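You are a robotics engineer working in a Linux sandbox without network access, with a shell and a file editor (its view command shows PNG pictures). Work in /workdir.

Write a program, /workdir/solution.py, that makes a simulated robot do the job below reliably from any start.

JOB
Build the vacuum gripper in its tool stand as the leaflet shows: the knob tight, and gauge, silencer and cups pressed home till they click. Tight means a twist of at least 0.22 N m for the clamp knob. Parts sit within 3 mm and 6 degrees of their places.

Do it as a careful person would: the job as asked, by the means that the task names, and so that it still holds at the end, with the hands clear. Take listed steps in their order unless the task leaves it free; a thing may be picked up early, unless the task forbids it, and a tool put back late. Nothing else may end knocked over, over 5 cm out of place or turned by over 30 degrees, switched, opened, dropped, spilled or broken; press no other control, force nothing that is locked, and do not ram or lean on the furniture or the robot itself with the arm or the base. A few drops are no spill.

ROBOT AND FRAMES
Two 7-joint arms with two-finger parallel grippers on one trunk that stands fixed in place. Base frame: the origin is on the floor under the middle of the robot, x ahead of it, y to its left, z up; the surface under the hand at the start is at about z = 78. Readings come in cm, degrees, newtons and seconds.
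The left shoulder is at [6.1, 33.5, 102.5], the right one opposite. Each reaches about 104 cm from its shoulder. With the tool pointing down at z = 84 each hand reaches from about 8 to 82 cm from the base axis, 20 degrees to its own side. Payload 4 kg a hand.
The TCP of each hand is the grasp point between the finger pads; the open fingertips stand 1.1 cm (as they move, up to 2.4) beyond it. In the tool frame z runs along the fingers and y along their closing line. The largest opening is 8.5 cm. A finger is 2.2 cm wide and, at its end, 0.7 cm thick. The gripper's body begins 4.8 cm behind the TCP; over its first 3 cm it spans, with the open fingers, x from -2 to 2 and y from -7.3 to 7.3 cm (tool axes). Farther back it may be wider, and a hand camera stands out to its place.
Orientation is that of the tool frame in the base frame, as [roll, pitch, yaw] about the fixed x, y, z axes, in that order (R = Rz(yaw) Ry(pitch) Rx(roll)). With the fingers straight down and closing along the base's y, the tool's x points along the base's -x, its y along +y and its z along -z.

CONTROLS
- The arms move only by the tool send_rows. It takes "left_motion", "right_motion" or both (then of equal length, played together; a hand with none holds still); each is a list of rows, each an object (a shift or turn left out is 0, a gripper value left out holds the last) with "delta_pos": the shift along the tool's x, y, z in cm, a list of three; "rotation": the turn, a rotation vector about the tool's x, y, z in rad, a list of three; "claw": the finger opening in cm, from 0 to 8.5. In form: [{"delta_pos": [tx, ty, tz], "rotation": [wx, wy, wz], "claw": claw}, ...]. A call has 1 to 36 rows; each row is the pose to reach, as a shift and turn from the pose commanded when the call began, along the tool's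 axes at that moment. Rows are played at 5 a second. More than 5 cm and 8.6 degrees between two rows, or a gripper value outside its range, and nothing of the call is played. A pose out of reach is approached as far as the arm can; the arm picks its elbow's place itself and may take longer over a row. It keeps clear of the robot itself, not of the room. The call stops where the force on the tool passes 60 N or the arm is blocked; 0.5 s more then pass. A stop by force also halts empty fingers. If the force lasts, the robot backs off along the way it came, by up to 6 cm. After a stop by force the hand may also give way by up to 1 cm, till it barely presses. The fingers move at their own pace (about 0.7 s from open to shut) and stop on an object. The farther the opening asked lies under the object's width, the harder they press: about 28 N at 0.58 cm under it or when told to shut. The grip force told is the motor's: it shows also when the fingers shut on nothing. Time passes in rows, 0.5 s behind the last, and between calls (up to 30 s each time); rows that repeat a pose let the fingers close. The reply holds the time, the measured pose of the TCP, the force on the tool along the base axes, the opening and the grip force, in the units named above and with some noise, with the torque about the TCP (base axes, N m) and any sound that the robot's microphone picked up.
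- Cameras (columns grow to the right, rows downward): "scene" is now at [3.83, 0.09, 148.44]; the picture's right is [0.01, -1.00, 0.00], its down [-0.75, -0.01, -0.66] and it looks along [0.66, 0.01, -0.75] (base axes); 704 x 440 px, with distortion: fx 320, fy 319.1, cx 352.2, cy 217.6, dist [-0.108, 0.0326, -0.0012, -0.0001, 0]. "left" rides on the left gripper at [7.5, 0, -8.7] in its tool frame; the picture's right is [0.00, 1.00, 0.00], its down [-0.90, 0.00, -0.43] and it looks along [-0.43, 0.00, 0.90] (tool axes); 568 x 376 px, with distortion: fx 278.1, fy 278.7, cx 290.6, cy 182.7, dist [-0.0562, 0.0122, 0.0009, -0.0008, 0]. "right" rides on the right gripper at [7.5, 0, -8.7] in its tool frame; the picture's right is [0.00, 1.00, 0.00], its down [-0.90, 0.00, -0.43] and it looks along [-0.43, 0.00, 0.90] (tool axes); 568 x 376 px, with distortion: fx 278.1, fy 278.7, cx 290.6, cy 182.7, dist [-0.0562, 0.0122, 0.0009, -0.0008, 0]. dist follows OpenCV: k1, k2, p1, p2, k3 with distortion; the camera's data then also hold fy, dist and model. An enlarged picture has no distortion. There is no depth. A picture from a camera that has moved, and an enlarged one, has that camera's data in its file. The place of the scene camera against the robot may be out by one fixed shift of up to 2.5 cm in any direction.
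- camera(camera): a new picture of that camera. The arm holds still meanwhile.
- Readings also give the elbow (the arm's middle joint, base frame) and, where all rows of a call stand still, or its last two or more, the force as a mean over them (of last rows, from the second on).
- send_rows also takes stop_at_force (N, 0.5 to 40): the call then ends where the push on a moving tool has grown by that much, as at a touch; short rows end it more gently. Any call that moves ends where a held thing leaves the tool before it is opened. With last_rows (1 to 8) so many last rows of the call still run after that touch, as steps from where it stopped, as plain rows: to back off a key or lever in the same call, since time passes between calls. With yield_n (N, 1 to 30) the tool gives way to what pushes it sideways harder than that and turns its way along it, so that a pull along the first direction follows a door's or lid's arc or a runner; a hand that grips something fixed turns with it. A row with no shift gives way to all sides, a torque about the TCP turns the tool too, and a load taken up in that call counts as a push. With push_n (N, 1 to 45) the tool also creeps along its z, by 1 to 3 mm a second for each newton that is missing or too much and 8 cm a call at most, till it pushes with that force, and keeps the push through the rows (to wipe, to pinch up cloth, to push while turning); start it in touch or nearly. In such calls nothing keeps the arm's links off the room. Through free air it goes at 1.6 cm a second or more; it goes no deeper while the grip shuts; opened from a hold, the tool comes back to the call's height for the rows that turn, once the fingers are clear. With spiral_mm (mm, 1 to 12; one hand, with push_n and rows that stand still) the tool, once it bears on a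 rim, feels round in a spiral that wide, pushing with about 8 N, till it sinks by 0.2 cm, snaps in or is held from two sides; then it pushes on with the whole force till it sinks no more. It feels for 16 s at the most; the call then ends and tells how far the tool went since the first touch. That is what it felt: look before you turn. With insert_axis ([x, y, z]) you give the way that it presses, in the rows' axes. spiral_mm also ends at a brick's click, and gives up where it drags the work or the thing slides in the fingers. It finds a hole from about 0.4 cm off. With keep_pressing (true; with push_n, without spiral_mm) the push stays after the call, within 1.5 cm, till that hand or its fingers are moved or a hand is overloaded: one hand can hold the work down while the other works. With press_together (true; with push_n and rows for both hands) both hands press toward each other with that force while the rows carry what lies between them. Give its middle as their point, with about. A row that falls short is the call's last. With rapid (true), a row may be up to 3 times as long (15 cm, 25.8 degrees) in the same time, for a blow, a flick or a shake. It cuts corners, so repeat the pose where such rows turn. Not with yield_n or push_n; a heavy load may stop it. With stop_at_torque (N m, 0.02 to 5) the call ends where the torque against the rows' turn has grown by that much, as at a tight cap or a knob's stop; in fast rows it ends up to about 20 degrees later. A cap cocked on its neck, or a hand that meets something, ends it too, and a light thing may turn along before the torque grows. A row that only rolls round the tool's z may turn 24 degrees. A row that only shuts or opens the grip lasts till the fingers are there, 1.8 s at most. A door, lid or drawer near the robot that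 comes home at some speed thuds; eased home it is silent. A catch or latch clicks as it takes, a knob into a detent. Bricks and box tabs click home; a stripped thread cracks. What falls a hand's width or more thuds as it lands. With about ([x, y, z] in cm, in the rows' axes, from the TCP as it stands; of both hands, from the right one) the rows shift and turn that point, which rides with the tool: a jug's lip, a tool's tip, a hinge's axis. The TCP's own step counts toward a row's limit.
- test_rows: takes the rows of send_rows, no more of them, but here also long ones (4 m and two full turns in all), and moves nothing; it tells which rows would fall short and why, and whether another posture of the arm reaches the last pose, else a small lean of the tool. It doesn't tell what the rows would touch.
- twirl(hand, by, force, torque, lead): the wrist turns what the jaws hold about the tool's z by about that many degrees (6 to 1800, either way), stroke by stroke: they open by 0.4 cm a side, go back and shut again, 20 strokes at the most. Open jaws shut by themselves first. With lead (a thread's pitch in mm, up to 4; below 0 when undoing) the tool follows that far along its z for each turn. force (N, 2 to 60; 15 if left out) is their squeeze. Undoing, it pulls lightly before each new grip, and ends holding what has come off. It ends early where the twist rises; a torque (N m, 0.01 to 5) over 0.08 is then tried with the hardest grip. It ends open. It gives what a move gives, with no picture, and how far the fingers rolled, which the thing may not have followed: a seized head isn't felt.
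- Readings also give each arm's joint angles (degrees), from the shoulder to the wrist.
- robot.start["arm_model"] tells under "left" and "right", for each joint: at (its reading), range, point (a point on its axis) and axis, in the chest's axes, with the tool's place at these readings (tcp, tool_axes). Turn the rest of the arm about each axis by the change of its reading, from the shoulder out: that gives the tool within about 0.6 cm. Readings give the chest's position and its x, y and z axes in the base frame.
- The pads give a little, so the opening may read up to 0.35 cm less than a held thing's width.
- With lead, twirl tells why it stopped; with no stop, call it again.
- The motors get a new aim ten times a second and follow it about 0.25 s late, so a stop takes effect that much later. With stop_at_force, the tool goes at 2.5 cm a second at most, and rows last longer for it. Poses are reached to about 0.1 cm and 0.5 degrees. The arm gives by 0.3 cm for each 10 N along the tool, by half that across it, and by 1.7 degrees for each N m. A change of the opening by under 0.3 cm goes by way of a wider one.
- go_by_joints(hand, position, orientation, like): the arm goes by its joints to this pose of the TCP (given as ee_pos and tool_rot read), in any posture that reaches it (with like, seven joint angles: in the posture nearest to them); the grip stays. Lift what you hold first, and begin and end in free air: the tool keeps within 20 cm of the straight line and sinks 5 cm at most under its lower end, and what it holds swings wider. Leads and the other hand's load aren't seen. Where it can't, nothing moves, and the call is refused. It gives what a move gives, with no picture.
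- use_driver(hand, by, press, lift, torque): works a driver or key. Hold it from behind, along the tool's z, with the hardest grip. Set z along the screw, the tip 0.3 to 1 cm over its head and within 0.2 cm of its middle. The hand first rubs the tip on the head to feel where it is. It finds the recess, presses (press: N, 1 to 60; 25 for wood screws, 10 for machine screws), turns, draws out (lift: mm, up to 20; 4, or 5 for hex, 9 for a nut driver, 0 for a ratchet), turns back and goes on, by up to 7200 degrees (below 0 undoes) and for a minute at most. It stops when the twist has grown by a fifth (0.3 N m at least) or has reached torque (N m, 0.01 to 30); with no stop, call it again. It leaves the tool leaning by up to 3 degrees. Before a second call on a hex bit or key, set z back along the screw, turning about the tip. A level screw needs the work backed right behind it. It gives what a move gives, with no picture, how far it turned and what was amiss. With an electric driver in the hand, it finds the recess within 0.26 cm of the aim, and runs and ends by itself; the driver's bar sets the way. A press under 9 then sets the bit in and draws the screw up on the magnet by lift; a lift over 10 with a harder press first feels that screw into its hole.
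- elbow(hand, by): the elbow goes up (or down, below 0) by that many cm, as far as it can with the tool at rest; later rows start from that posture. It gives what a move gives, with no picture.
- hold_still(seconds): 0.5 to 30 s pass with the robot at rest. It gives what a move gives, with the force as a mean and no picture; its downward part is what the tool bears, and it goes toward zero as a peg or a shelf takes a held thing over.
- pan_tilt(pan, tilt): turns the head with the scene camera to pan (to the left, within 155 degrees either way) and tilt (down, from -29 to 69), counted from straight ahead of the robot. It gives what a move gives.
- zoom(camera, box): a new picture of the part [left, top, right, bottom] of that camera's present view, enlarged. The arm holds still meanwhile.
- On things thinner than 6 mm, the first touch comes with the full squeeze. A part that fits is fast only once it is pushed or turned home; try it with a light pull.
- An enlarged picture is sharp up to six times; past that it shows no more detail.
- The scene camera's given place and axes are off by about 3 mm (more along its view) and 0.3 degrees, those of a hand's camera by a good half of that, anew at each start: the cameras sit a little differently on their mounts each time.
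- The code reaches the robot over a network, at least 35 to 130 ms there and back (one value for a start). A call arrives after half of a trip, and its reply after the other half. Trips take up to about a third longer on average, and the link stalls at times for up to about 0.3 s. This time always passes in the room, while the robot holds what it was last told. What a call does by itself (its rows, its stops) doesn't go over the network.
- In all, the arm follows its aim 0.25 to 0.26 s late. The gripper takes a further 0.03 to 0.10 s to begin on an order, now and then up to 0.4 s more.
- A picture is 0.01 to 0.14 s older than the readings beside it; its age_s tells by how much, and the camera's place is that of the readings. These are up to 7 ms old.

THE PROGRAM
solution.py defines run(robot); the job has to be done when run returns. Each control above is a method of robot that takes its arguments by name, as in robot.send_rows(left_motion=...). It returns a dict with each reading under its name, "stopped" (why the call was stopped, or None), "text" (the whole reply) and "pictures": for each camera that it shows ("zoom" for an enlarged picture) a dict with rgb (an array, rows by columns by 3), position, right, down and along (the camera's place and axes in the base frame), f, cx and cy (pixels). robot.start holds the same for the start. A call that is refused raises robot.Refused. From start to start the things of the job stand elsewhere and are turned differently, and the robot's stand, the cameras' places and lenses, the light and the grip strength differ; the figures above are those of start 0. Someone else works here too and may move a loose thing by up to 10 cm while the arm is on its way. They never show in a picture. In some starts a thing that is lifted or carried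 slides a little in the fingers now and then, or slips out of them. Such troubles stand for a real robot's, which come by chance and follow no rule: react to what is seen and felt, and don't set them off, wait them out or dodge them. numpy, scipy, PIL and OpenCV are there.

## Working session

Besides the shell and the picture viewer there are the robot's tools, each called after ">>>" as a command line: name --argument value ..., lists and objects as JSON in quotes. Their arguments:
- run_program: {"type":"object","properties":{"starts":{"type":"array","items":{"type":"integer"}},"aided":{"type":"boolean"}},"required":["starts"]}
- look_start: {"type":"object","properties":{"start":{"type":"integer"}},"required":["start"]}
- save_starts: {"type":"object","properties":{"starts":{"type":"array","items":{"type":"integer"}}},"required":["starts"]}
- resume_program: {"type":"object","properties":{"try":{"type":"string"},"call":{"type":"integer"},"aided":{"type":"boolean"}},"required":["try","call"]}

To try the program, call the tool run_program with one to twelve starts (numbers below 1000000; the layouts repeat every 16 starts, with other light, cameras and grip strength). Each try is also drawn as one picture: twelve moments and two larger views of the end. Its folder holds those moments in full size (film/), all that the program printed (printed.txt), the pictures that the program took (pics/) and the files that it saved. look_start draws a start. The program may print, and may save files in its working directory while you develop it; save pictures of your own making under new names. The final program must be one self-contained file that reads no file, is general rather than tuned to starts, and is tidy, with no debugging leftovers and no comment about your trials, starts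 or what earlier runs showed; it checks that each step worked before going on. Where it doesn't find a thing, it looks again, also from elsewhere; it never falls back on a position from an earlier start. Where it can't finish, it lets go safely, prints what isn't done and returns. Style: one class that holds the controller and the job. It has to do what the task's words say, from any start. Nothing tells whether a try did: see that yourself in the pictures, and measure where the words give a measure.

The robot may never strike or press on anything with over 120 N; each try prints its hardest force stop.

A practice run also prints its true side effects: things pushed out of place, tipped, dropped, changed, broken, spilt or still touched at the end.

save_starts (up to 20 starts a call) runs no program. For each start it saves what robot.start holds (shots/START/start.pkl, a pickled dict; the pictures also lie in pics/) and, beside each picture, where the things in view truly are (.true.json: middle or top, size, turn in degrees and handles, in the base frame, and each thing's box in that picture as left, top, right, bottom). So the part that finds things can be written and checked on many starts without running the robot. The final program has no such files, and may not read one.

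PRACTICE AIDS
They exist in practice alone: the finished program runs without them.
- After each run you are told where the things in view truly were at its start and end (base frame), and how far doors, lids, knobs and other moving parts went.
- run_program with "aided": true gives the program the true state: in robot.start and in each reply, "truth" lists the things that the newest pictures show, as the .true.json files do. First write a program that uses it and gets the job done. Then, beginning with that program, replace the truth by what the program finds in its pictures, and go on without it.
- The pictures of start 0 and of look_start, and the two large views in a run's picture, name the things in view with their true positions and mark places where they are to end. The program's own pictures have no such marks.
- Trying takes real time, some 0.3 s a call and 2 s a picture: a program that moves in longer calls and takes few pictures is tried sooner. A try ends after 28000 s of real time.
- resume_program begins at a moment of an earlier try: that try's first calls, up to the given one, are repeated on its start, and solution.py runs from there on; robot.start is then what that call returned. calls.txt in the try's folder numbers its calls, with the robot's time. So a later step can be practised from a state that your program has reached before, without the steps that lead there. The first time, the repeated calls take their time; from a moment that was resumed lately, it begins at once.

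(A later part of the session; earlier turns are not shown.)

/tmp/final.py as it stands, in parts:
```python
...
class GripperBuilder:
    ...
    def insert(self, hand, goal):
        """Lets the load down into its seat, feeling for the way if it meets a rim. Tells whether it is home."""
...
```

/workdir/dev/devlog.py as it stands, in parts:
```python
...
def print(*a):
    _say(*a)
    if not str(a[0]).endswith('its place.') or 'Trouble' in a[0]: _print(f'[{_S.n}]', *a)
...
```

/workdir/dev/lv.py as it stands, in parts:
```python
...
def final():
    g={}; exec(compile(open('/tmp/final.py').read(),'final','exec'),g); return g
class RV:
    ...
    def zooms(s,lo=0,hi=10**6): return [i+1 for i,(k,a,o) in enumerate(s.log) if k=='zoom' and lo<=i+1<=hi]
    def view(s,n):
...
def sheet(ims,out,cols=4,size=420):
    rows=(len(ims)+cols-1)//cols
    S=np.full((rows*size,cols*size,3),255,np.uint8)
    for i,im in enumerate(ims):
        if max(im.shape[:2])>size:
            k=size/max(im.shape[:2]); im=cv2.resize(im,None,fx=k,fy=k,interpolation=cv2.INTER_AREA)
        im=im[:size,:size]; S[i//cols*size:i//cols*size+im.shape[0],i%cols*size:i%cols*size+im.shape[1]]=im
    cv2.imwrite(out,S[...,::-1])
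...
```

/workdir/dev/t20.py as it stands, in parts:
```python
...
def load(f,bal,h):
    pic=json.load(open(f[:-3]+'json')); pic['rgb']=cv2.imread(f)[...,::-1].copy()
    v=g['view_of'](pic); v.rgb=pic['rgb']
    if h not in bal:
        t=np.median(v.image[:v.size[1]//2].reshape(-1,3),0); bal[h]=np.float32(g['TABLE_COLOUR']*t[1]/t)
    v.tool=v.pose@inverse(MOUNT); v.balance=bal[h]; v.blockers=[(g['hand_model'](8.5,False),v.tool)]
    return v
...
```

View /tmp/a.png

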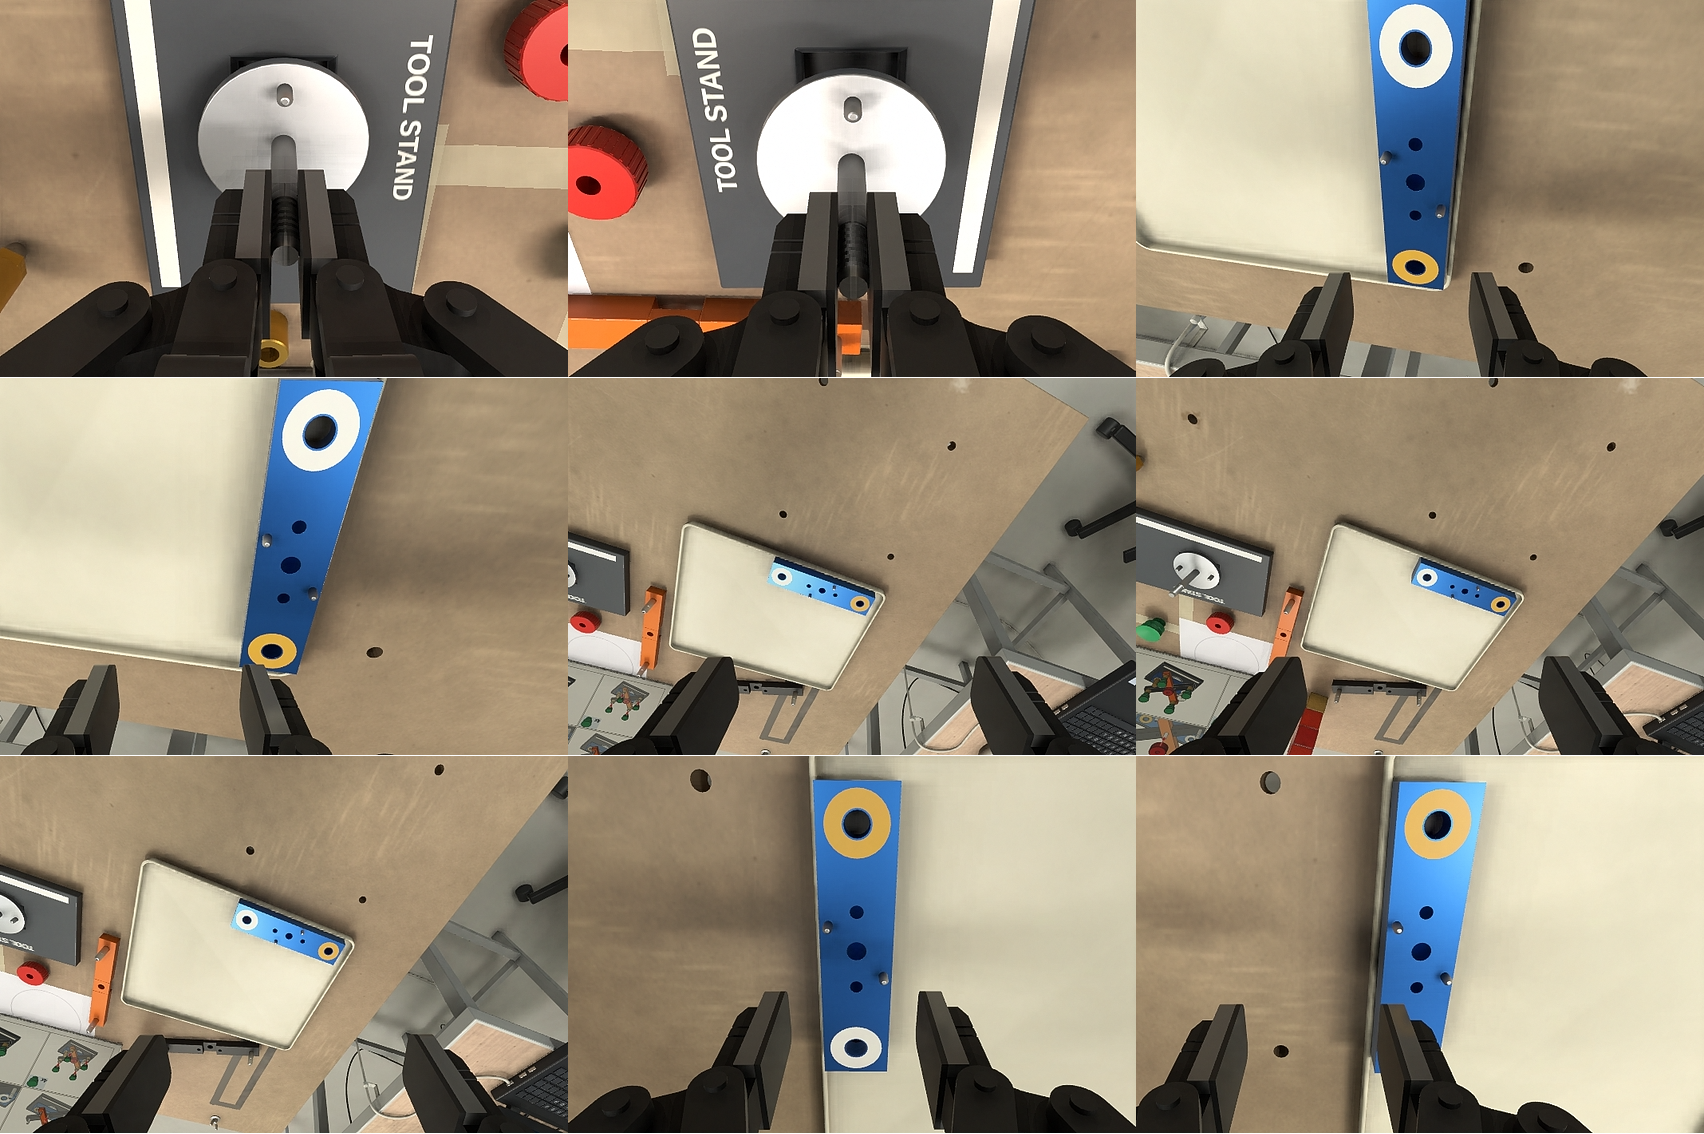

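```bash
cd /workdir; grep -n "" runs/021_start135/dev.txt | sed -n '/clamp knob is in/,$p' | sed 's/recovered.*\(gauge[^;]*\).*/recovered \1/' | cut -c1-170 | head -34; python3 - <<'E'
import pickle,numpy as np
st,L=pickle.load(open('/workdir/runs/021_start135/log.pkl','rb'))
for n in list(range(218,225)):
    k,a,o=L[n-1]
    if 'left_ee_pos' in o: print(n,k,{q:v for q,v in a.items() if 'motion' not in q},o['right_ee_pos'],o['right_tool_rot'],o['right_contact_force'],o['right_width'],o['right_gripper_force'],o['stopped'],o.get('heard'))
E
cd dev; cat > /tmp/q.py <<'E'
import sys; sys.path.insert(0,'/workdir/dev')
from lv import *
g=final(); r=RV(g,'021_start135')
zs=r.zooms(212,265)
print(zs)
sheet([r.view(n).rgb for n in zs[:12]],'/tmp/a.png',4,480)
a=cv2.imread('/tmp/a.png'); cv2.imwrite('/tmp/a.png',np.vstack([a[i*480:i*480+320] for i in range(3)]))
E
python3 /tmp/q.py
```

```text
62:[210 597s] The clamp knob is in its place.
63:[210 597s] plan gauge right c16.7 hold(0, 0, 3.3) take [ 68.7 -34.3  83.2] y180 lean[-0.  5.] -> seat [66.1  3.5 86.5] y76 lean[ 5. -1.] (1.3s)
64:[217 613s]   locate gauge [ 68.3  -34.36  78.31] y-10.1 t0.0 moved [-0.31 -0.05  0.07] m0.98 c0.96
65:[217 613s] plan gauge right c9.6 hold(0, 0, 3.3) take [ 68.3 -34.5  83.2] y-100 lean[ 5. -1.] -> seat [66.   3.7 86.5] y166 lean[-1. -5.] (0.9s)
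66:[218 613s] elbow {'hand': 'right', 'by': 25} ->  {}
67:[224 630s] Trouble: the vacuum gauge was not gripped.
68:[231 640s] recovered gauge [88.  7.] t0 0.78
69:[231 640s] plan gauge left c86.2 hold(0, 0, 3.3) take [87.3  7.2 82.9] y-0 lean[  0. -30.] -> seat [66.4  4.5 86.3] y-104 lean[-29.   7.] (4.3s)
70:[238 668s]   locate gauge [87.61  7.13 78.57] y20.0 t0.9 moved [-0.5  -0.07  0.43] m0.27 c0.43
71:[238 668s] Trouble: the vacuum gauge is not where it was seen.
72:[245 686s] recovered gauge [ 58. -51.] t0 0.78
73:[245 686s] plan gauge right c51.2 hold(0, 0, 3.3) take [ 58.5 -51.2  83.2] y-90 lean[ 5. -0.] -> seat [66.   3.7 86.5] y166 lean[-1. -5.] (6.2s)
74:[252 718s]   locate gauge [ 58.44 -50.98  78.32] y-155.0 t0.0 moved [-0.04  0.07  0.09] m0.29 c0.97
75:[252 718s] Trouble: the vacuum gauge is not where it was seen.
76:[259 734s] recovered gauge [ 62. -32.] t68 0.73
77:[259 734s] plan gauge right c52.2 hold(0, 0, 3.3) take [ 63.  -30.2  81.5] y-90 lean[-31.  14.] -> seat [65.   4.  86.3] y166 lean[ -9. -34.] (3.8s)
78:[264 756s]   locate gauge [ 61.65 -34.25  78.01] y-177.0 t62.4 moved [-0.5  -0.22 -0.58] m0.51 c0.87
79:[264 756s] Trouble: the vacuum gauge is not where it was seen.
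80:[265 756s] SHORT right hand would fall short: row 8, 9 (row 8: joint 6 at its end (1 is at the shoulder); short by 1.4 cm and 0.0 degrees; another posture of the arm r
81:[265 756s] Trouble: the right arm cannot reach [ 45. -33. 111.].
82:[281 790s] Trouble: no way was found to move the vacuum gauge.
83:[288 802s] recovered gauge [68. 13.] t66 0.74
84:[288 802s] plan gauge left c101.3 hold(0, 0, 3.3) take [69.8 13.7 81.5] y171 lean[-12.  12.] -> seat [66.5  5.  85.8] y76 lean[-53.  13.] (0.6s)
85:[294 825s]   locate gauge [66.41 13.37 78.77] y-96.1 t67.9 moved [-0.09 -0.07  0.23] m0.21 c0.89
86:[294 825s] Trouble: the vacuum gauge is not where it was seen.
87:[302 848s] recovered cup [ 58. -22.] t0 1.79; cup [ 54. -30.] t0 1.77; cup [50.  3.] t0 1.75; sleeve [ 76. -22.] t0 1.74; sleeve [ 78. -13.] t0 1.73; sleeve [ 52. -38.
88:[303 848s] elbow {'hand': 'left', 'by': 25} ->  {}
89:[326 921s] plan gauge right c76.0 hold(0, 0, 3.3) take [ 59.1 -52.3  81.5] y-80 lean[-19. -17.] -> seat [65.1  3.9 86.2] y166 lean[-10. -39.] (8.3s)
90:[331 945s]   locate gauge [ 59.79 -51.88  78.65] y-83.7 t53.1 moved [-0.72  3.71  0.21] m0.51 c0.38
91:[331 945s] Trouble: the vacuum gauge is not where it was seen.
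92:[338 965s] recovered cup [ 58. -22.] t0 1.79; cup [ 54. -30.] t0 1.77; cup [50.  3.] t0 1.75; sleeve [ 76. -22.] t0 1.74; sleeve [ 78. -13.] t0 1.73; sleeve [ 52. -38.
93:[345 980s] plan gauge right c32.6 hold(0, 0, 3.3) take [ 62.6 -30.6  82.9] y-90 lean[5. 0.] -> seat [66.   3.7 86.5] y166 lean[-1. -5.] (4.4s)
94:[350 1000s]   locate gauge [ 62.56 -30.99  76.95] y160.0 t0.0 moved [-0.02 -0.54 -1.  ] m0.35 c0.95
95:[350 1000s] Trouble: the vacuum gauge is not where it was seen.
218 elbow {'hand': 'right', 'by': 25} [69.39, -29.11, 91.28] [-179.9, 4.8, 0.1] [-0.3, -0.8, -0.1] 4.14 0.0 None None
220 send_rows {} [68.15, -35.08, 90.26] [-180.0, -5.0, 79.9] [0.3, 0.1, 0.2] 4.14 0.1 None None
221 send_rows {'stop_at_force': 5} [68.26, -34.34, 83.17] [-180.0, -5.0, 79.9] [0.2, -0.2, 0.3] 4.14 0.1 None None
222 send_rows {} [68.27, -34.35, 83.19] [-180.0, -5.0, 79.9] [-0.1, 0.8, -0.7] 0.01 25.0 None None
223 send_rows {} [68.26, -34.35, 83.18] [-180.0, -5.0, 79.9] [0.3, -0.4, 0.5] 4.11 0.0 None None
224 send_rows {} [68.05, -35.16, 90.39] [-180.0, -5.0, 79.9] [-0.8, 0.1, 0.9] 4.11 0.1 None None
[215, 217, 227, 229, 231, 236, 238, 241, 243, 245, 250, 252, 255, 257, 259, 262, 264]
```

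View /tmp/a.png

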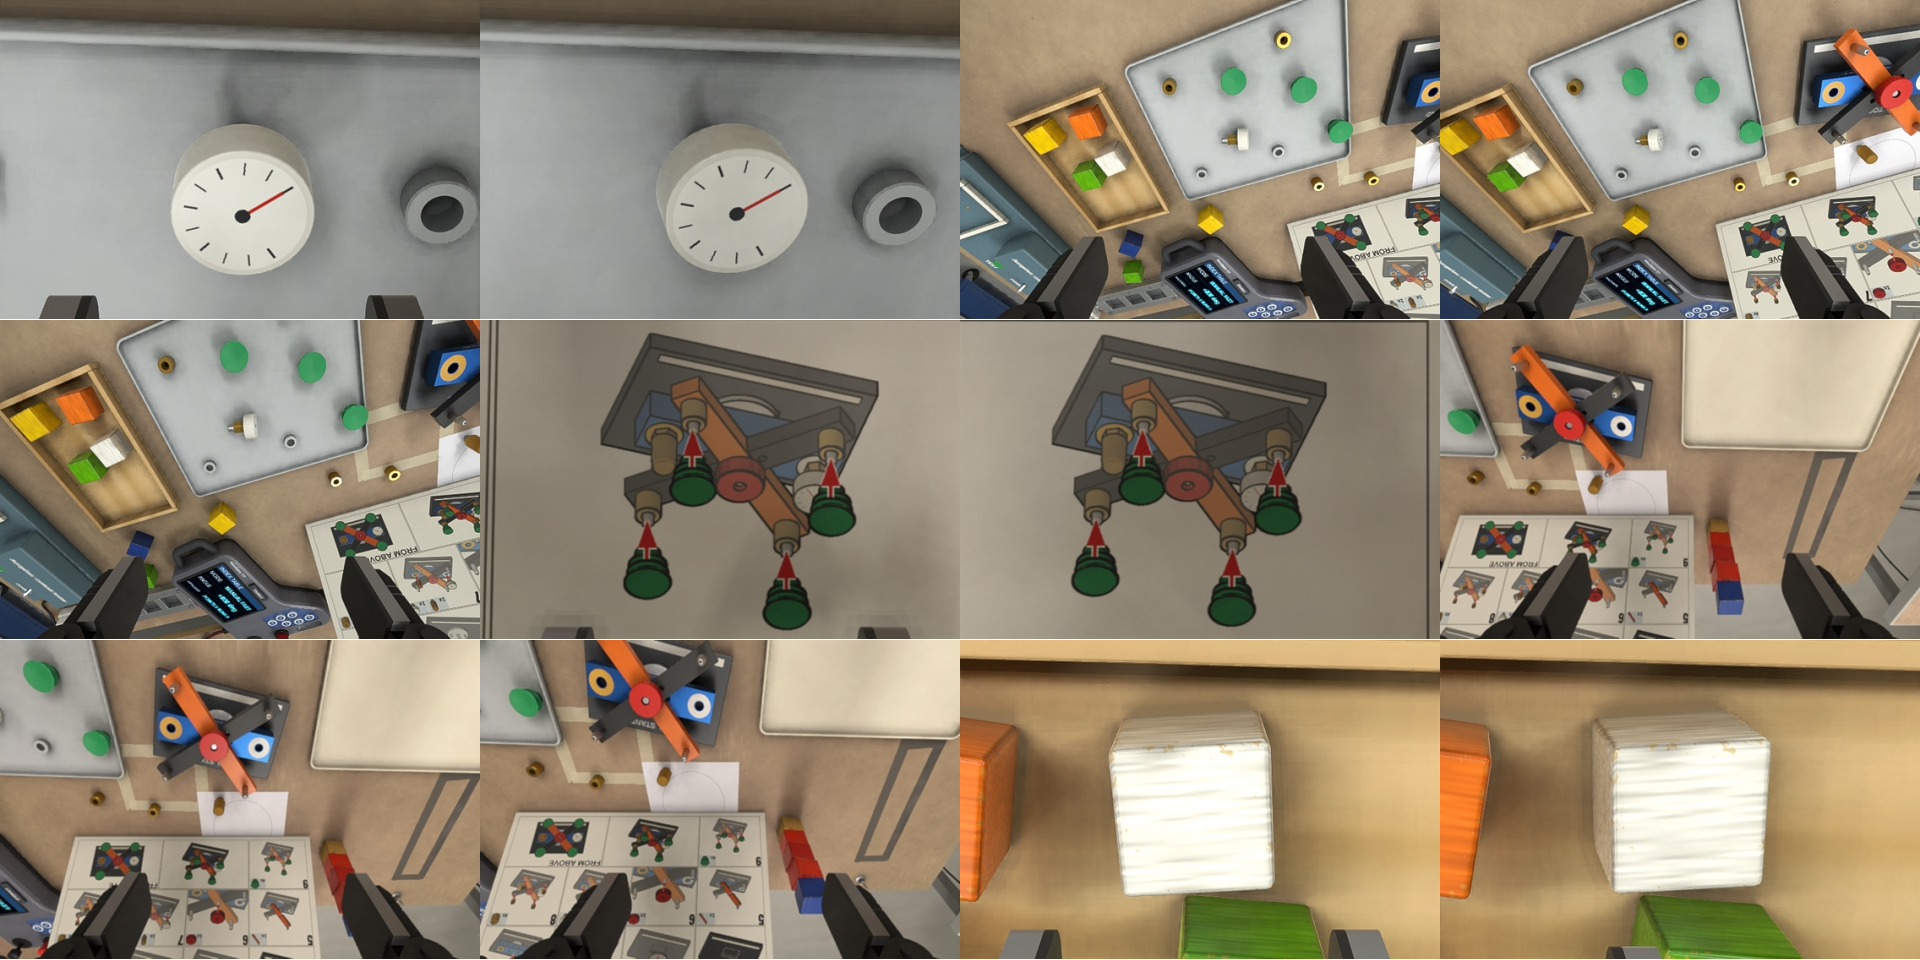

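```bash
cd /workdir; grep -n "" runs/021_start138/dev.txt | sed -n '/^[0-9]*:\[31[0-9] /,$p' | sed 's/recovered.*/recovered/' | cut -c1-330 | grep -v "host\|seat error\|locate\|recovered" | head -36; python3 - <<'E'
import pickle,numpy as np
st,L=pickle.load(open('/workdir/runs/021_start138/log.pkl','rb'))
for n in list(range(316,350)):
    k,a,o=L[n-1]
    if 'left_ee_pos' in o: print(n,k,len(a.get('right_motion',[])),o['right_ee_pos'],o['right_tool_rot'],o['right_joint angles'],o['right_elbow'],o['stopped'], o['text'][:0])
print(L[332][2]['text'][:900])
E
```

```text
114:[312 770s]   grip [-0.  0.  0.] [-0.  -0.  -0.1] [0.88] w 1.72 37.1
116:[314 775s]   insert True err [ 0.22  0.02 -0.07] F [ 0.1 -1.2  4.3] calls 2
120:[319 780s] The spacer sleeve is in its place.
121:[319 780s] plan sleeve right c27.4 hold(0, 0, 1.4) take [ 51.5 -29.2  81.2] y0 lean[ -0. -35.] -> seat [73.  11.  87.2] y67 lean[ 32. -14.] (4.6s)
123:[324 795s] plan sleeve right c29.4 hold(0, 0, 1.4) take [ 51.7 -29.1  81.2] y0 lean[ -0. -35.] -> seat [73.  11.  87.2] y67 lean[ 32. -14.] (6.7s)
124:[330 810s] elbow {'hand': 'right', 'by': 25} ->  {}
125:[333 821s] Trouble: the right hand did not arrive at [73. 11. 91.].
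126:[334 821s] elbow {'hand': 'right', 'by': 25} ->  {}
127:[335 822s] SHORT right hand would fall short: row 23 (row 23: the arm would meet the robot's body; short by 0.5 cm and 3.0 degrees; another posture of the arm reaches the last pose)
128:[335 822s] Trouble: the right arm cannot reach [36. -0. 85.].
129:[336 822s] elbow {'hand': 'right', 'by': 25} ->  {}
130:[337 825s] SHORT right hand would fall short: row 3, 4, 5, 6, 7, 8, 9, 10, 11, 12, 13, 14 (row 3: joint 7 at its end (1 is at the shoulder); short by 3.9 cm and 8.0 degrees; another posture of the arm reaches the last pose)
131:[337 825s] Trouble: the right arm cannot reach [38. -1. 85.].
132:[338 825s] elbow {'hand': 'right', 'by': 25} ->  {}
133:[339 826s] SHORT right hand would fall short: row 22 (row 22: the arm would meet the robot's body; short by 0.7 cm and 3.0 degrees; another posture of the arm reaches the last pose)
134:[339 826s] Trouble: the right arm cannot reach [36.  1. 85.].
135:[340 826s] elbow {'hand': 'right', 'by': 25} ->  {}
136:[341 828s] SHORT right hand would fall short: row 3, 4, 5, 6, 7, 8, 9, 10, 11, 12, 13 (row 3: joint 7 at its end (1 is at the shoulder); short by 2.8 cm and 6.0 degrees; another posture of the arm reaches the last pose)
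137:[341 828s] Trouble: the right arm cannot reach [38.  0. 85.].
138:[342 828s] elbow {'hand': 'right', 'by': 25} ->  {}
139:[343 830s] SHORT right hand would fall short: row 3, 4, 5, 6, 7, 8, 9, 10, 11, 12, 13, 14 (row 3: joint 7 at its end (1 is at the shoulder); short by 3.2 cm and 8.0 degrees; another posture of the arm reaches the last pose)
140:[343 830s] Trouble: the right arm cannot reach [43. -1. 85.].
141:[344 830s] elbow {'hand': 'right', 'by': 25} ->  {}
142:[345 832s] SHORT right hand would fall short: row 3, 4, 5, 6, 7, 8, 9, 10, 11, 12, 13, 14, 15, 16 (row 3: joint 7 at its end (1 is at the shoulder); short by 2.3 cm and 6.0 degrees; another posture of the arm reaches the last pose)
143:[345 832s] Trouble: the right arm cannot reach [43.  0. 85.].
144:[346 832s] elbow {'hand': 'right', 'by': 25} ->  {}
145:[352 846s] elbow {'hand': 'right', 'by': 25} ->  {}
147:[359 856s] plan sleeve left c5.0 hold(0, 0, 1.0) take [42.1  0.1 80.8] y60 lean[-4.  2.] -> seat [73.3 12.2 86.8] y157 lean[-2. -5.] (0.3s)
148:[360 856s] elbow {'hand': 'right', 'by': 25} ->  {}
150:[368 879s] plan sleeve left c2.0 hold(0, 0, 1.0) take [41.9  0.3 80.9] y75 lean[-5.  1.] -> seat [73.3 12.2 86.8] y157 lean[-2. -5.] (0.3s)
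151:[369 879s] elbow {'hand': 'left', 'by': 25} ->  {}
152:[377 895s]   grip [-0.01  0.01  0.  ] [ 0.  -0.   0.1] [0.95] w 1.71 37.5
154:[379 900s]   insert True err [ 0.18 -0.06  0.03] F [1.1 1.2 7.3] calls 2
158:[384 905s] The spacer sleeve is in its place.
159:[384 905s] plan cup left c0.1 hold(0, 0, 2.4) take [54.8 -7.3 81.4] y120 lean[0. 0.] -> seat [63.4 10.9 89.2] y-144 lean[0. 0.] (0.8s)
161:[389 912s] plan cup left c0.0 hold(0, 0, 2.4) take [54.9 -7.3 81.5] y120 lean[-0.  0.] -> seat [63.4 10.9 89.2] y51 lean[0. 0.] (0.3s)
316 send_rows 7 [72.47, 1.1, 93.58] [-179.9, -13.7, 20.1] [28.7, 58.8, 3.7, 32.2, -1.7, 75.4, -6.8] [37.92, -16.15, 124.2] None 
318 send_rows 3 [70.52, 5.63, 94.55] [180.0, -13.6, 20.1] [32.9, 60.4, 4.3, 27.1, -1.2, 79.2, -10.9] [37.14, -13.51, 123.43] None 
321 send_rows 28 [47.48, -29.13, 86.88] [179.9, 34.5, -179.9] [-12.0, 22.1, -26.1, 140.9, 136.0, 21.5, 37.2] [21.19, -36.93, 141.47] None 
323 send_rows 3 [46.87, -34.27, 87.57] [179.9, 34.5, -179.9] [-27.9, 20.6, -30.3, 141.7, 148.7, 17.1, 35.3] [18.17, -40.3, 141.7] None 
326 send_rows 7 [47.72, -29.16, 86.82] [-179.8, 35.1, -179.7] [-12.4, 22.8, -27.0, 141.0, 136.7, 23.1, 36.6] [21.68, -37.1, 141.73] None 
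327 send_rows 13 [51.68, -29.22, 81.17] [-179.8, 35.2, -179.7] [-13.2, 37.5, -28.0, 136.8, 143.5, 33.3, 33.9] [30.42, -39.58, 135.85] None 
328 send_rows 1 [51.8, -29.19, 81.21] [-179.9, 35.2, -179.7] [-13.1, 37.5, -27.9, 136.6, 143.4, 33.1, 34.0] [30.54, -39.24, 136.11] None 
329 send_rows 5 [51.71, -29.25, 82.64] [-179.8, 35.2, -179.7] [-12.9, 34.2, -27.3, 136.3, 141.4, 29.7, 35.5] [28.51, -39.09, 137.32] None 
330 elbow 0 [51.68, -29.25, 82.61] [-179.8, 35.1, -179.7] [-6.5, 32.5, -18.6, 136.6, 149.0, 26.8, 26.6] [28.47, -35.91, 138.0] None 
332 send_rows 24 [62.93, -8.06, 91.43] [-174.5, -28.9, 24.5] [54.3, 42.9, 57.7, 96.9, 109.0, -48.3, -120.6] [23.63, -9.66, 132.95] None 
333 send_rows 21 [66.39, -1.46, 91.52] [-151.4, -9.9, -24.6] [57.2, 59.4, 76.1, 83.1, 93.1, -71.7, -175.5] [26.64, -2.83, 123.49] None 
334 elbow 0 [66.38, -1.47, 91.57] [-151.4, -10.0, -24.6] [57.0, 58.6, 74.9, 83.2, 94.0, -70.6, -175.5] [26.61, -3.07, 124.07] None 
336 elbow 0 [66.38, -1.47, 91.54] [-151.4, -10.0, -24.6] [57.0, 58.7, 74.9, 83.2, 94.0, -70.6, -175.5] [26.4, -3.36, 123.76] None 
338 elbow 0 [66.38, -1.47, 91.54] [-151.4, -10.0, -24.6] [57.0, 58.7, 74.9, 83.2, 94.0, -70.6, -175.5] [26.4, -3.36, 123.76] None 
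340 elbow 0 [66.38, -1.47, 91.54] [-151.4, -10.0, -24.6] [57.0, 58.7, 74.9, 83.2, 94.0, -70.6, -175.5] [26.4, -3.36, 123.76] None 
342 elbow 0 [66.38, -1.47, 91.54] [-151.4, -10.0, -24.6] [57.0, 58.7, 74.9, 83.2, 94.0, -70.6, -175.5] [26.4, -3.36, 123.76] None 
344 elbow 0 [66.38, -1.47, 91.54] [-151.4, -10.0, -24.6] [57.0, 58.7, 74.9, 83.2, 94.0, -70.6, -175.5] [26.4, -3.36, 123.76] None 
346 elbow 0 [66.38, -1.47, 91.54] [-151.4, -10.0, -24.6] [57.0, 58.7, 74.9, 83.2, 94.0, -70.6, -175.5] [26.4, -3.36, 123.76] None 
348 send_rows 27 [41.37, 1.19, 85.0] [179.7, 35.2, 119.6] [94.9, 68.2, 73.0, 81.5, 150.8, -73.8, -88.9] [3.52, 6.23, 117.38] None 
349 send_rows 19 [41.34, 1.1, 81.21] [179.7, 35.2, 119.6] [94.6, 71.4, 71.1, 82.7, 148.3, -70.6, -89.6] [3.76, 7.16, 115.2] stopped in row 12 (right hand): the force on the tool changed by as much as was asked; the commanded pose now lies on the row's line, as far along as the tool got 
clock: 821.1
left_ee_pos: [37.93, 46.75, 101.05]
left_tool_rot: [179.9, -0.2, -63.3]
left_contact_force: [0.2, 0.7, 0.6]
left_moment: [0.0, 0.02, -0.02]
left_width: 4.94
left_gripper_force: 0.1
left_joint angles: [-25.1, 8.0, -1.6, 104.7, 0.0, 67.3, 86.9]
left_elbow: [11.08, 36.15, 144.0]
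right_ee_pos: [66.39, -1.46, 91.52]
right_tool_rot: [-151.4, -9.9, -24.6]
right_contact_force: [0.0, 0.1, -0.1]
right_moment: [0.03, 0.0, 0.01]
right_width: 1.76
right_gripper_force: 38.0
right_joint angles: [57.2, 59.4, 76.1, 83.1, 93.1, -71.7, -175.5]
right_elbow: [26.64, -2.83, 123.49]
right hand out of reach, approached as far as the arm can: row 7 (row 7: joint 7 at its end (1 is at the shoulder); short by 0.9 cm and 6.0 degrees)
right joints allow a turn about the tool's z of: [0.0, -350.0]
chest position: [-0.0, 0.0, 102.49]
chest axes: [[1.0, 0.0, 0.0], [0.0, 1.0, 0.0], [0.0, 0.0, 1.0]]
head pan
```

```bash
cd /workdir; grep -n "" runs/021_start138/dev.txt | sed -n '/^[0-9]*:\[40[0-9] /,$p' | sed 's/recovered/rec/' | cut -c1-200 | grep -v "host\|seat error\|elbow" | head -60
```

```text
166:[404 934s]   locate cup [63.36 10.95 85.92] y-69.2 t0.3 moved [-0.05 -0.01  0.15] m0.97 c0.98
169:[404 934s] The suction cup is in its place.
170:[404 934s] plan cup right c4.1 hold(0, 0, 2.4) take [ 61.1 -27.4  81.6] y75 lean[0. 0.] -> seat [64.3  0.9 89.2] y-115 lean[0. 0.] (0.8s)
172:[408 942s] SHORT right hand would fall short: row 6, 7, 8, 9, 10, 11, 12, 13, 14, 15, 16, 17 (row 6: joint 6, 7 at its end (1 is at the shoulder); short by 3.6 cm and 7.0 degrees; another posture 
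173:[408 942s] Trouble: the right arm cannot reach [ 61. -27.  89.].
175:[417 956s] rec cup [65. -7.] t0 1.62; cup [ 73. -15.] t0 1.57; cup [ 70. -14.] t180 1.21; cup [ 60. -25.] t0 1.14; gauge [55. 42.] t64 0.85; flange [61. 42.] t116 0.80
176:[417 956s] plan cup right c10.6 hold(0, 0, 2.4) take [ 72.8 -15.5  81.6] y-165 lean[  4. -14.] -> seat [64.1  0.9 89.2] y-175 lean[  1. -15.] (8.3s)
178:[423 981s]   locate cup [ 73.23 -15.29  78.15] y-0.0 t0.0 moved [ 0.24  0.1  -0.03] m0.04 c0.00
179:[423 981s] Trouble: the suction cup is not where it was seen.
181:[431 998s] rec cup [65. -7.] t0 1.62; cup [ 70. -14.] t180 1.27; cup [ 60. -25.] t0 1.14; gauge [55. 42.] t64 0.85; flange [61. 42.] t116 0.80
182:[431 998s] plan cup right c1.2 hold(0, 0, 2.4) take [64.8 -6.9 81.4] y-105 lean[0. 0.] -> seat [64.3  0.9 89.2] y-70 lean[0. 0.] (0.7s)
184:[437 1012s]   locate cup [64.84 -6.93 77.97] y-0.0 t0.0 moved [ 0.1  -0.01 -0.01] m0.92 c0.99
185:[437 1012s] plan cup right c0.9 hold(0, 0, 2.4) take [64.8 -6.9 81.4] y90 lean[-0.  0.] -> seat [64.3  0.9 89.2] y-85 lean[0. 0.] (0.4s)
187:[439 1014s] SHORT right hand would fall short: row 13, 14, 15, 16, 17, 18, 19, 20, 21, 22, 23, 24, 25, 26, 27 (row 13: joint 7 at its end (1 is at the shoulder); short by 0.1 cm and 3.0 degrees; a
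188:[439 1014s] Trouble: the right arm cannot reach [65. -7. 88.].
189:[446 1025s] rec cup [65. -7.] t0 1.62; cup [ 70. -14.] t180 1.27; cup [ 60. -24.] t0 1.16; gauge [55. 42.] t64 0.85; flange [61. 42.] t116 0.80
190:[446 1025s] plan cup right c1.6 hold(0, 0, 2.4) take [64.8 -6.9 81.4] y-105 lean[-0.  0.] -> seat [64.3  0.9 89.2] y155 lean[0. 0.] (1.1s)
192:[452 1040s]   locate cup [64.83 -6.93 77.99] y-0.0 t0.0 moved [-0.02  0.    0.01] m0.94 c0.99
193:[452 1040s] plan cup right c2.1 hold(0, 0, 2.4) take [64.8 -6.9 81.4] y-105 lean[ 0. -0.] -> seat [64.3  0.9 89.2] y95 lean[0. 0.] (0.9s)
196:[460 1053s] SHORT right hand would fall short: row 14, 15, 16, 17, 18, 19, 20, 21, 22, 23, 24, 25, 26, 27, 28 (row 14: joint 7 at its end (1 is at the shoulder); short by 0.3 cm and 7.0 degrees; a
197:[460 1053s] Trouble: the right arm cannot reach [64.  1. 92.].
199:[473 1076s] rec cup [37. -0.] t0 1.66; cup [ 70. -14.] t180 1.27; cup [ 60. -24.] t0 1.16; gauge [55. 42.] t64 0.85; flange [61. 42.] t116 0.80
200:[473 1076s] plan cup right c0.8 hold(0, 0, 2.4) take [37.  -0.1 81.2] y-165 lean[-0.  0.] -> seat [64.3  0.9 89.2] y125 lean[0. 0.] (0.5s)
202:[479 1092s]   locate cup [36.94 -0.02 77.92] y-0.0 t0.0 moved [-0.01  0.07  0.1 ] m0.92 c0.99
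203:[479 1092s] plan cup right c1.0 hold(0, 0, 2.4) take [36.9 -0.  81.3] y120 lean[-0.  0.] -> seat [64.3  0.9 89.2] y170 lean[0. 0.] (0.3s)
205:[481 1094s] SHORT right hand would fall short: row 6, 7, 8, 9, 10, 11, 12, 13, 14, 15 (row 6: joint 6, 7 at its end (1 is at the shoulder); short by 0.4 cm and 8.0 degrees; another posture of the 
206:[481 1094s] Trouble: the right arm cannot reach [37. -0. 88.].
208:[489 1106s] rec cup [37. -0.] t0 1.66; cup [ 70. -14.] t180 1.27; cup [ 60. -24.] t0 1.16; gauge [55. 42.] t64 0.85; flange [61. 42.] t116 0.80
209:[489 1106s] plan cup right c0.7 hold(0, 0, 2.4) take [36.9 -0.  81.3] y-150 lean[-0.  0.] -> seat [64.3  0.9 89.2] y-70 lean[0. 0.] (0.7s)
211:[495 1121s]   locate cup [36.96 -0.02 77.98] y-0.0 t0.0 moved [ 0.02 -0.    0.06] m0.91 c0.98
212:[495 1121s] plan cup right c1.1 hold(0, 0, 2.4) take [37.  -0.  81.4] y150 lean[-0.  0.] -> seat [64.3  0.9 89.2] y-85 lean[0. 0.] (0.2s)
214:[497 1124s] SHORT right hand would fall short: row 8, 9, 10, 11, 12, 13 (row 8: joint 6, 7 at its end (1 is at the shoulder); short by 0.3 cm and 4.0 degrees; another posture of the arm reaches th
215:[497 1124s] Trouble: the right arm cannot reach [37. -0. 88.].
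217:[505 1137s] rec cup [37. -0.] t0 1.66; cup [ 70. -14.] t180 1.27; cup [ 60. -24.] t0 1.16; gauge [55. 42.] t64 0.85; flange [61. 42.] t116 0.80
218:[505 1137s] plan cup right c0.7 hold(0, 0, 2.4) take [37.  -0.  81.4] y-165 lean[-0.  0.] -> seat [64.3  0.9 89.2] y125 lean[0. 0.] (0.5s)
220:[511 1152s]   locate cup [36.97 -0.01 78.  ] y-0.0 t0.0 moved [0.01 0.01 0.02] m0.91 c0.97
221:[511 1152s] plan cup right c1.3 hold(0, 0, 2.4) take [37.  -0.  81.4] y180 lean[0. 0.] -> seat [64.3  0.9 89.2] y-40 lean[0. 0.] (0.4s)
224:[521 1170s]   grip [0.03 0.01 0.01] [-0.  0. -0.] [0.83 0.82 0.83] w 3.16 38.3
226:[523 1172s] heard snap
227:[523 1174s]   insert True err [-0.05 -0.03  0.03] F [0.3 0.6 1.4] calls 2
228:[528 1178s]   locate cup [64.4   0.93 85.8 ] y139.8 t0.1 moved [0.   0.   0.03] m0.93 c0.96
231:[528 1178s] The suction cup is in its place.
232:[528 1178s] plan cup right c13.3 hold(0, 0, 2.4) take [ 60.1 -24.6  81.5] y-45 lean[11. 11.] -> seat [74.3  1.7 89.2] y-159 lean[  5. -14.] (2.0s)
234:[534 1188s]   locate cup [ 60.12 -24.48  78.1 ] y-0.0 t2.5 moved [ 0.17 -0.07  0.03] m0.39 c0.71
235:[534 1188s] Trouble: the suction cup is not where it was seen.
236:[541 1200s] rec cup [ 70. -14.] t180 1.27; gauge [55. 42.] t64 0.85; cup [ 61. -25.] t81 0.85; flange [61. 42.] t116 0.80
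237:[541 1200s] plan cup right c35.6 hold(0, 0, 2.4) take [ 59.5 -24.6  80.8] y-13 lean[ -9. -40.] -> seat [72.7 12.1 89. ] y170 lean[ -7. -39.] (1.7s)
239:[547 1213s]   locate cup [ 62.61 -25.1   79.57] y167.2 t80.9 moved [0.12 0.17 0.25] m0.91 c0.96
240:[547 1213s] plan cup right c21.5 hold(0, 0, 2.4) take [ 59.6 -24.5  81. ] y-12 lean[ -9. -45.] -> seat [73.1 11.2 89.1] y-130 lean[ 27. -22.] (0.8s)
241:[555 1229s]   grip [ 0.04  0.01 -0.  ] [ 0.  -0.   0.4] [0.93] w 3.25 37.4
243:[557 1230s] heard snap
244:[557 1233s]   insert True err [-0.   -0.08 -0.14] F [-0.4 -1.1  5.3] calls 2
245:[562 1238s]   locate cup [73.68 11.95 85.75] y49.8 t0.0 moved [-0.   -0.01 -0.02] m0.93 c0.97
248:[562 1238s] The suction cup is in its place.
249:[562 1238s] Trouble: no way was found to move the suction cup.
251:[570 1251s] rec cup [ 70. -14.] t180 1.27; gauge [55. 42.] t64 0.85; flange [61. 42.] t116 0.80
252:[570 1251s] Trouble: no way was found to move the suction cup.
254:[578 1262s] rec cup [ 70. -14.] t180 1.27; gauge [55. 42.] t64 0.85; flange [61. 42.] t116 0.80
255:[578 1262s] Trouble: no way was found to move the suction cup.
257:[586 1272s] rec cup [ 70. -14.] t180 1.27; gauge [55. 42.] t64 0.85; flange [61. 42.] t116 0.80
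```

```bash
cd /workdir; wc -l dev/p*.py; cat dev/mk.sh
```

```text
BATCH of 12 FAILED (10x 'simulator could not run', 1 oom): all run at once in this sandbox -> use <=4-5 starts per call; keep compute gaps short. starts used: 112,114-116,118-120,122-125,127 (124 built)
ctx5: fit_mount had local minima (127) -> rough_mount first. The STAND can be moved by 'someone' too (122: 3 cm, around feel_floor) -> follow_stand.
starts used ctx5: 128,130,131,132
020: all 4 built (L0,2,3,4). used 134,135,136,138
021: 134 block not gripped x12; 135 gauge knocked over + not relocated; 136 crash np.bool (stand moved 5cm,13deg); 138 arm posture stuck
   84 dev/p0_head.py
  132 dev/p1_shapes.py
   84 dev/p2_parts.py
   49 dev/p2b_table.py
  149 dev/p3_fit.py
   76 dev/p4_stereo.py
  182 dev/p4b_find.py
  111 dev/p5_arm.py
  741 dev/p6_class.py
 1608 total
#!/bin/bash
# mk.sh [final] : build solution.py
cd /workdir/dev
cat p0_head.py p1_shapes.py p2_parts.py p2b_table.py p3_fit.py p4_stereo.py p4b_find.py p5_arm.py p6_class.py > /tmp/final.py
if [ "$1" = final ]; then cp /tmp/final.py ../solution.py; else cat /tmp/final.py devlog.py $1 > ../solution.py; fi
python3 -c "exec(open('/workdir/solution.py').read())" && wc -l ../solution.py
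```

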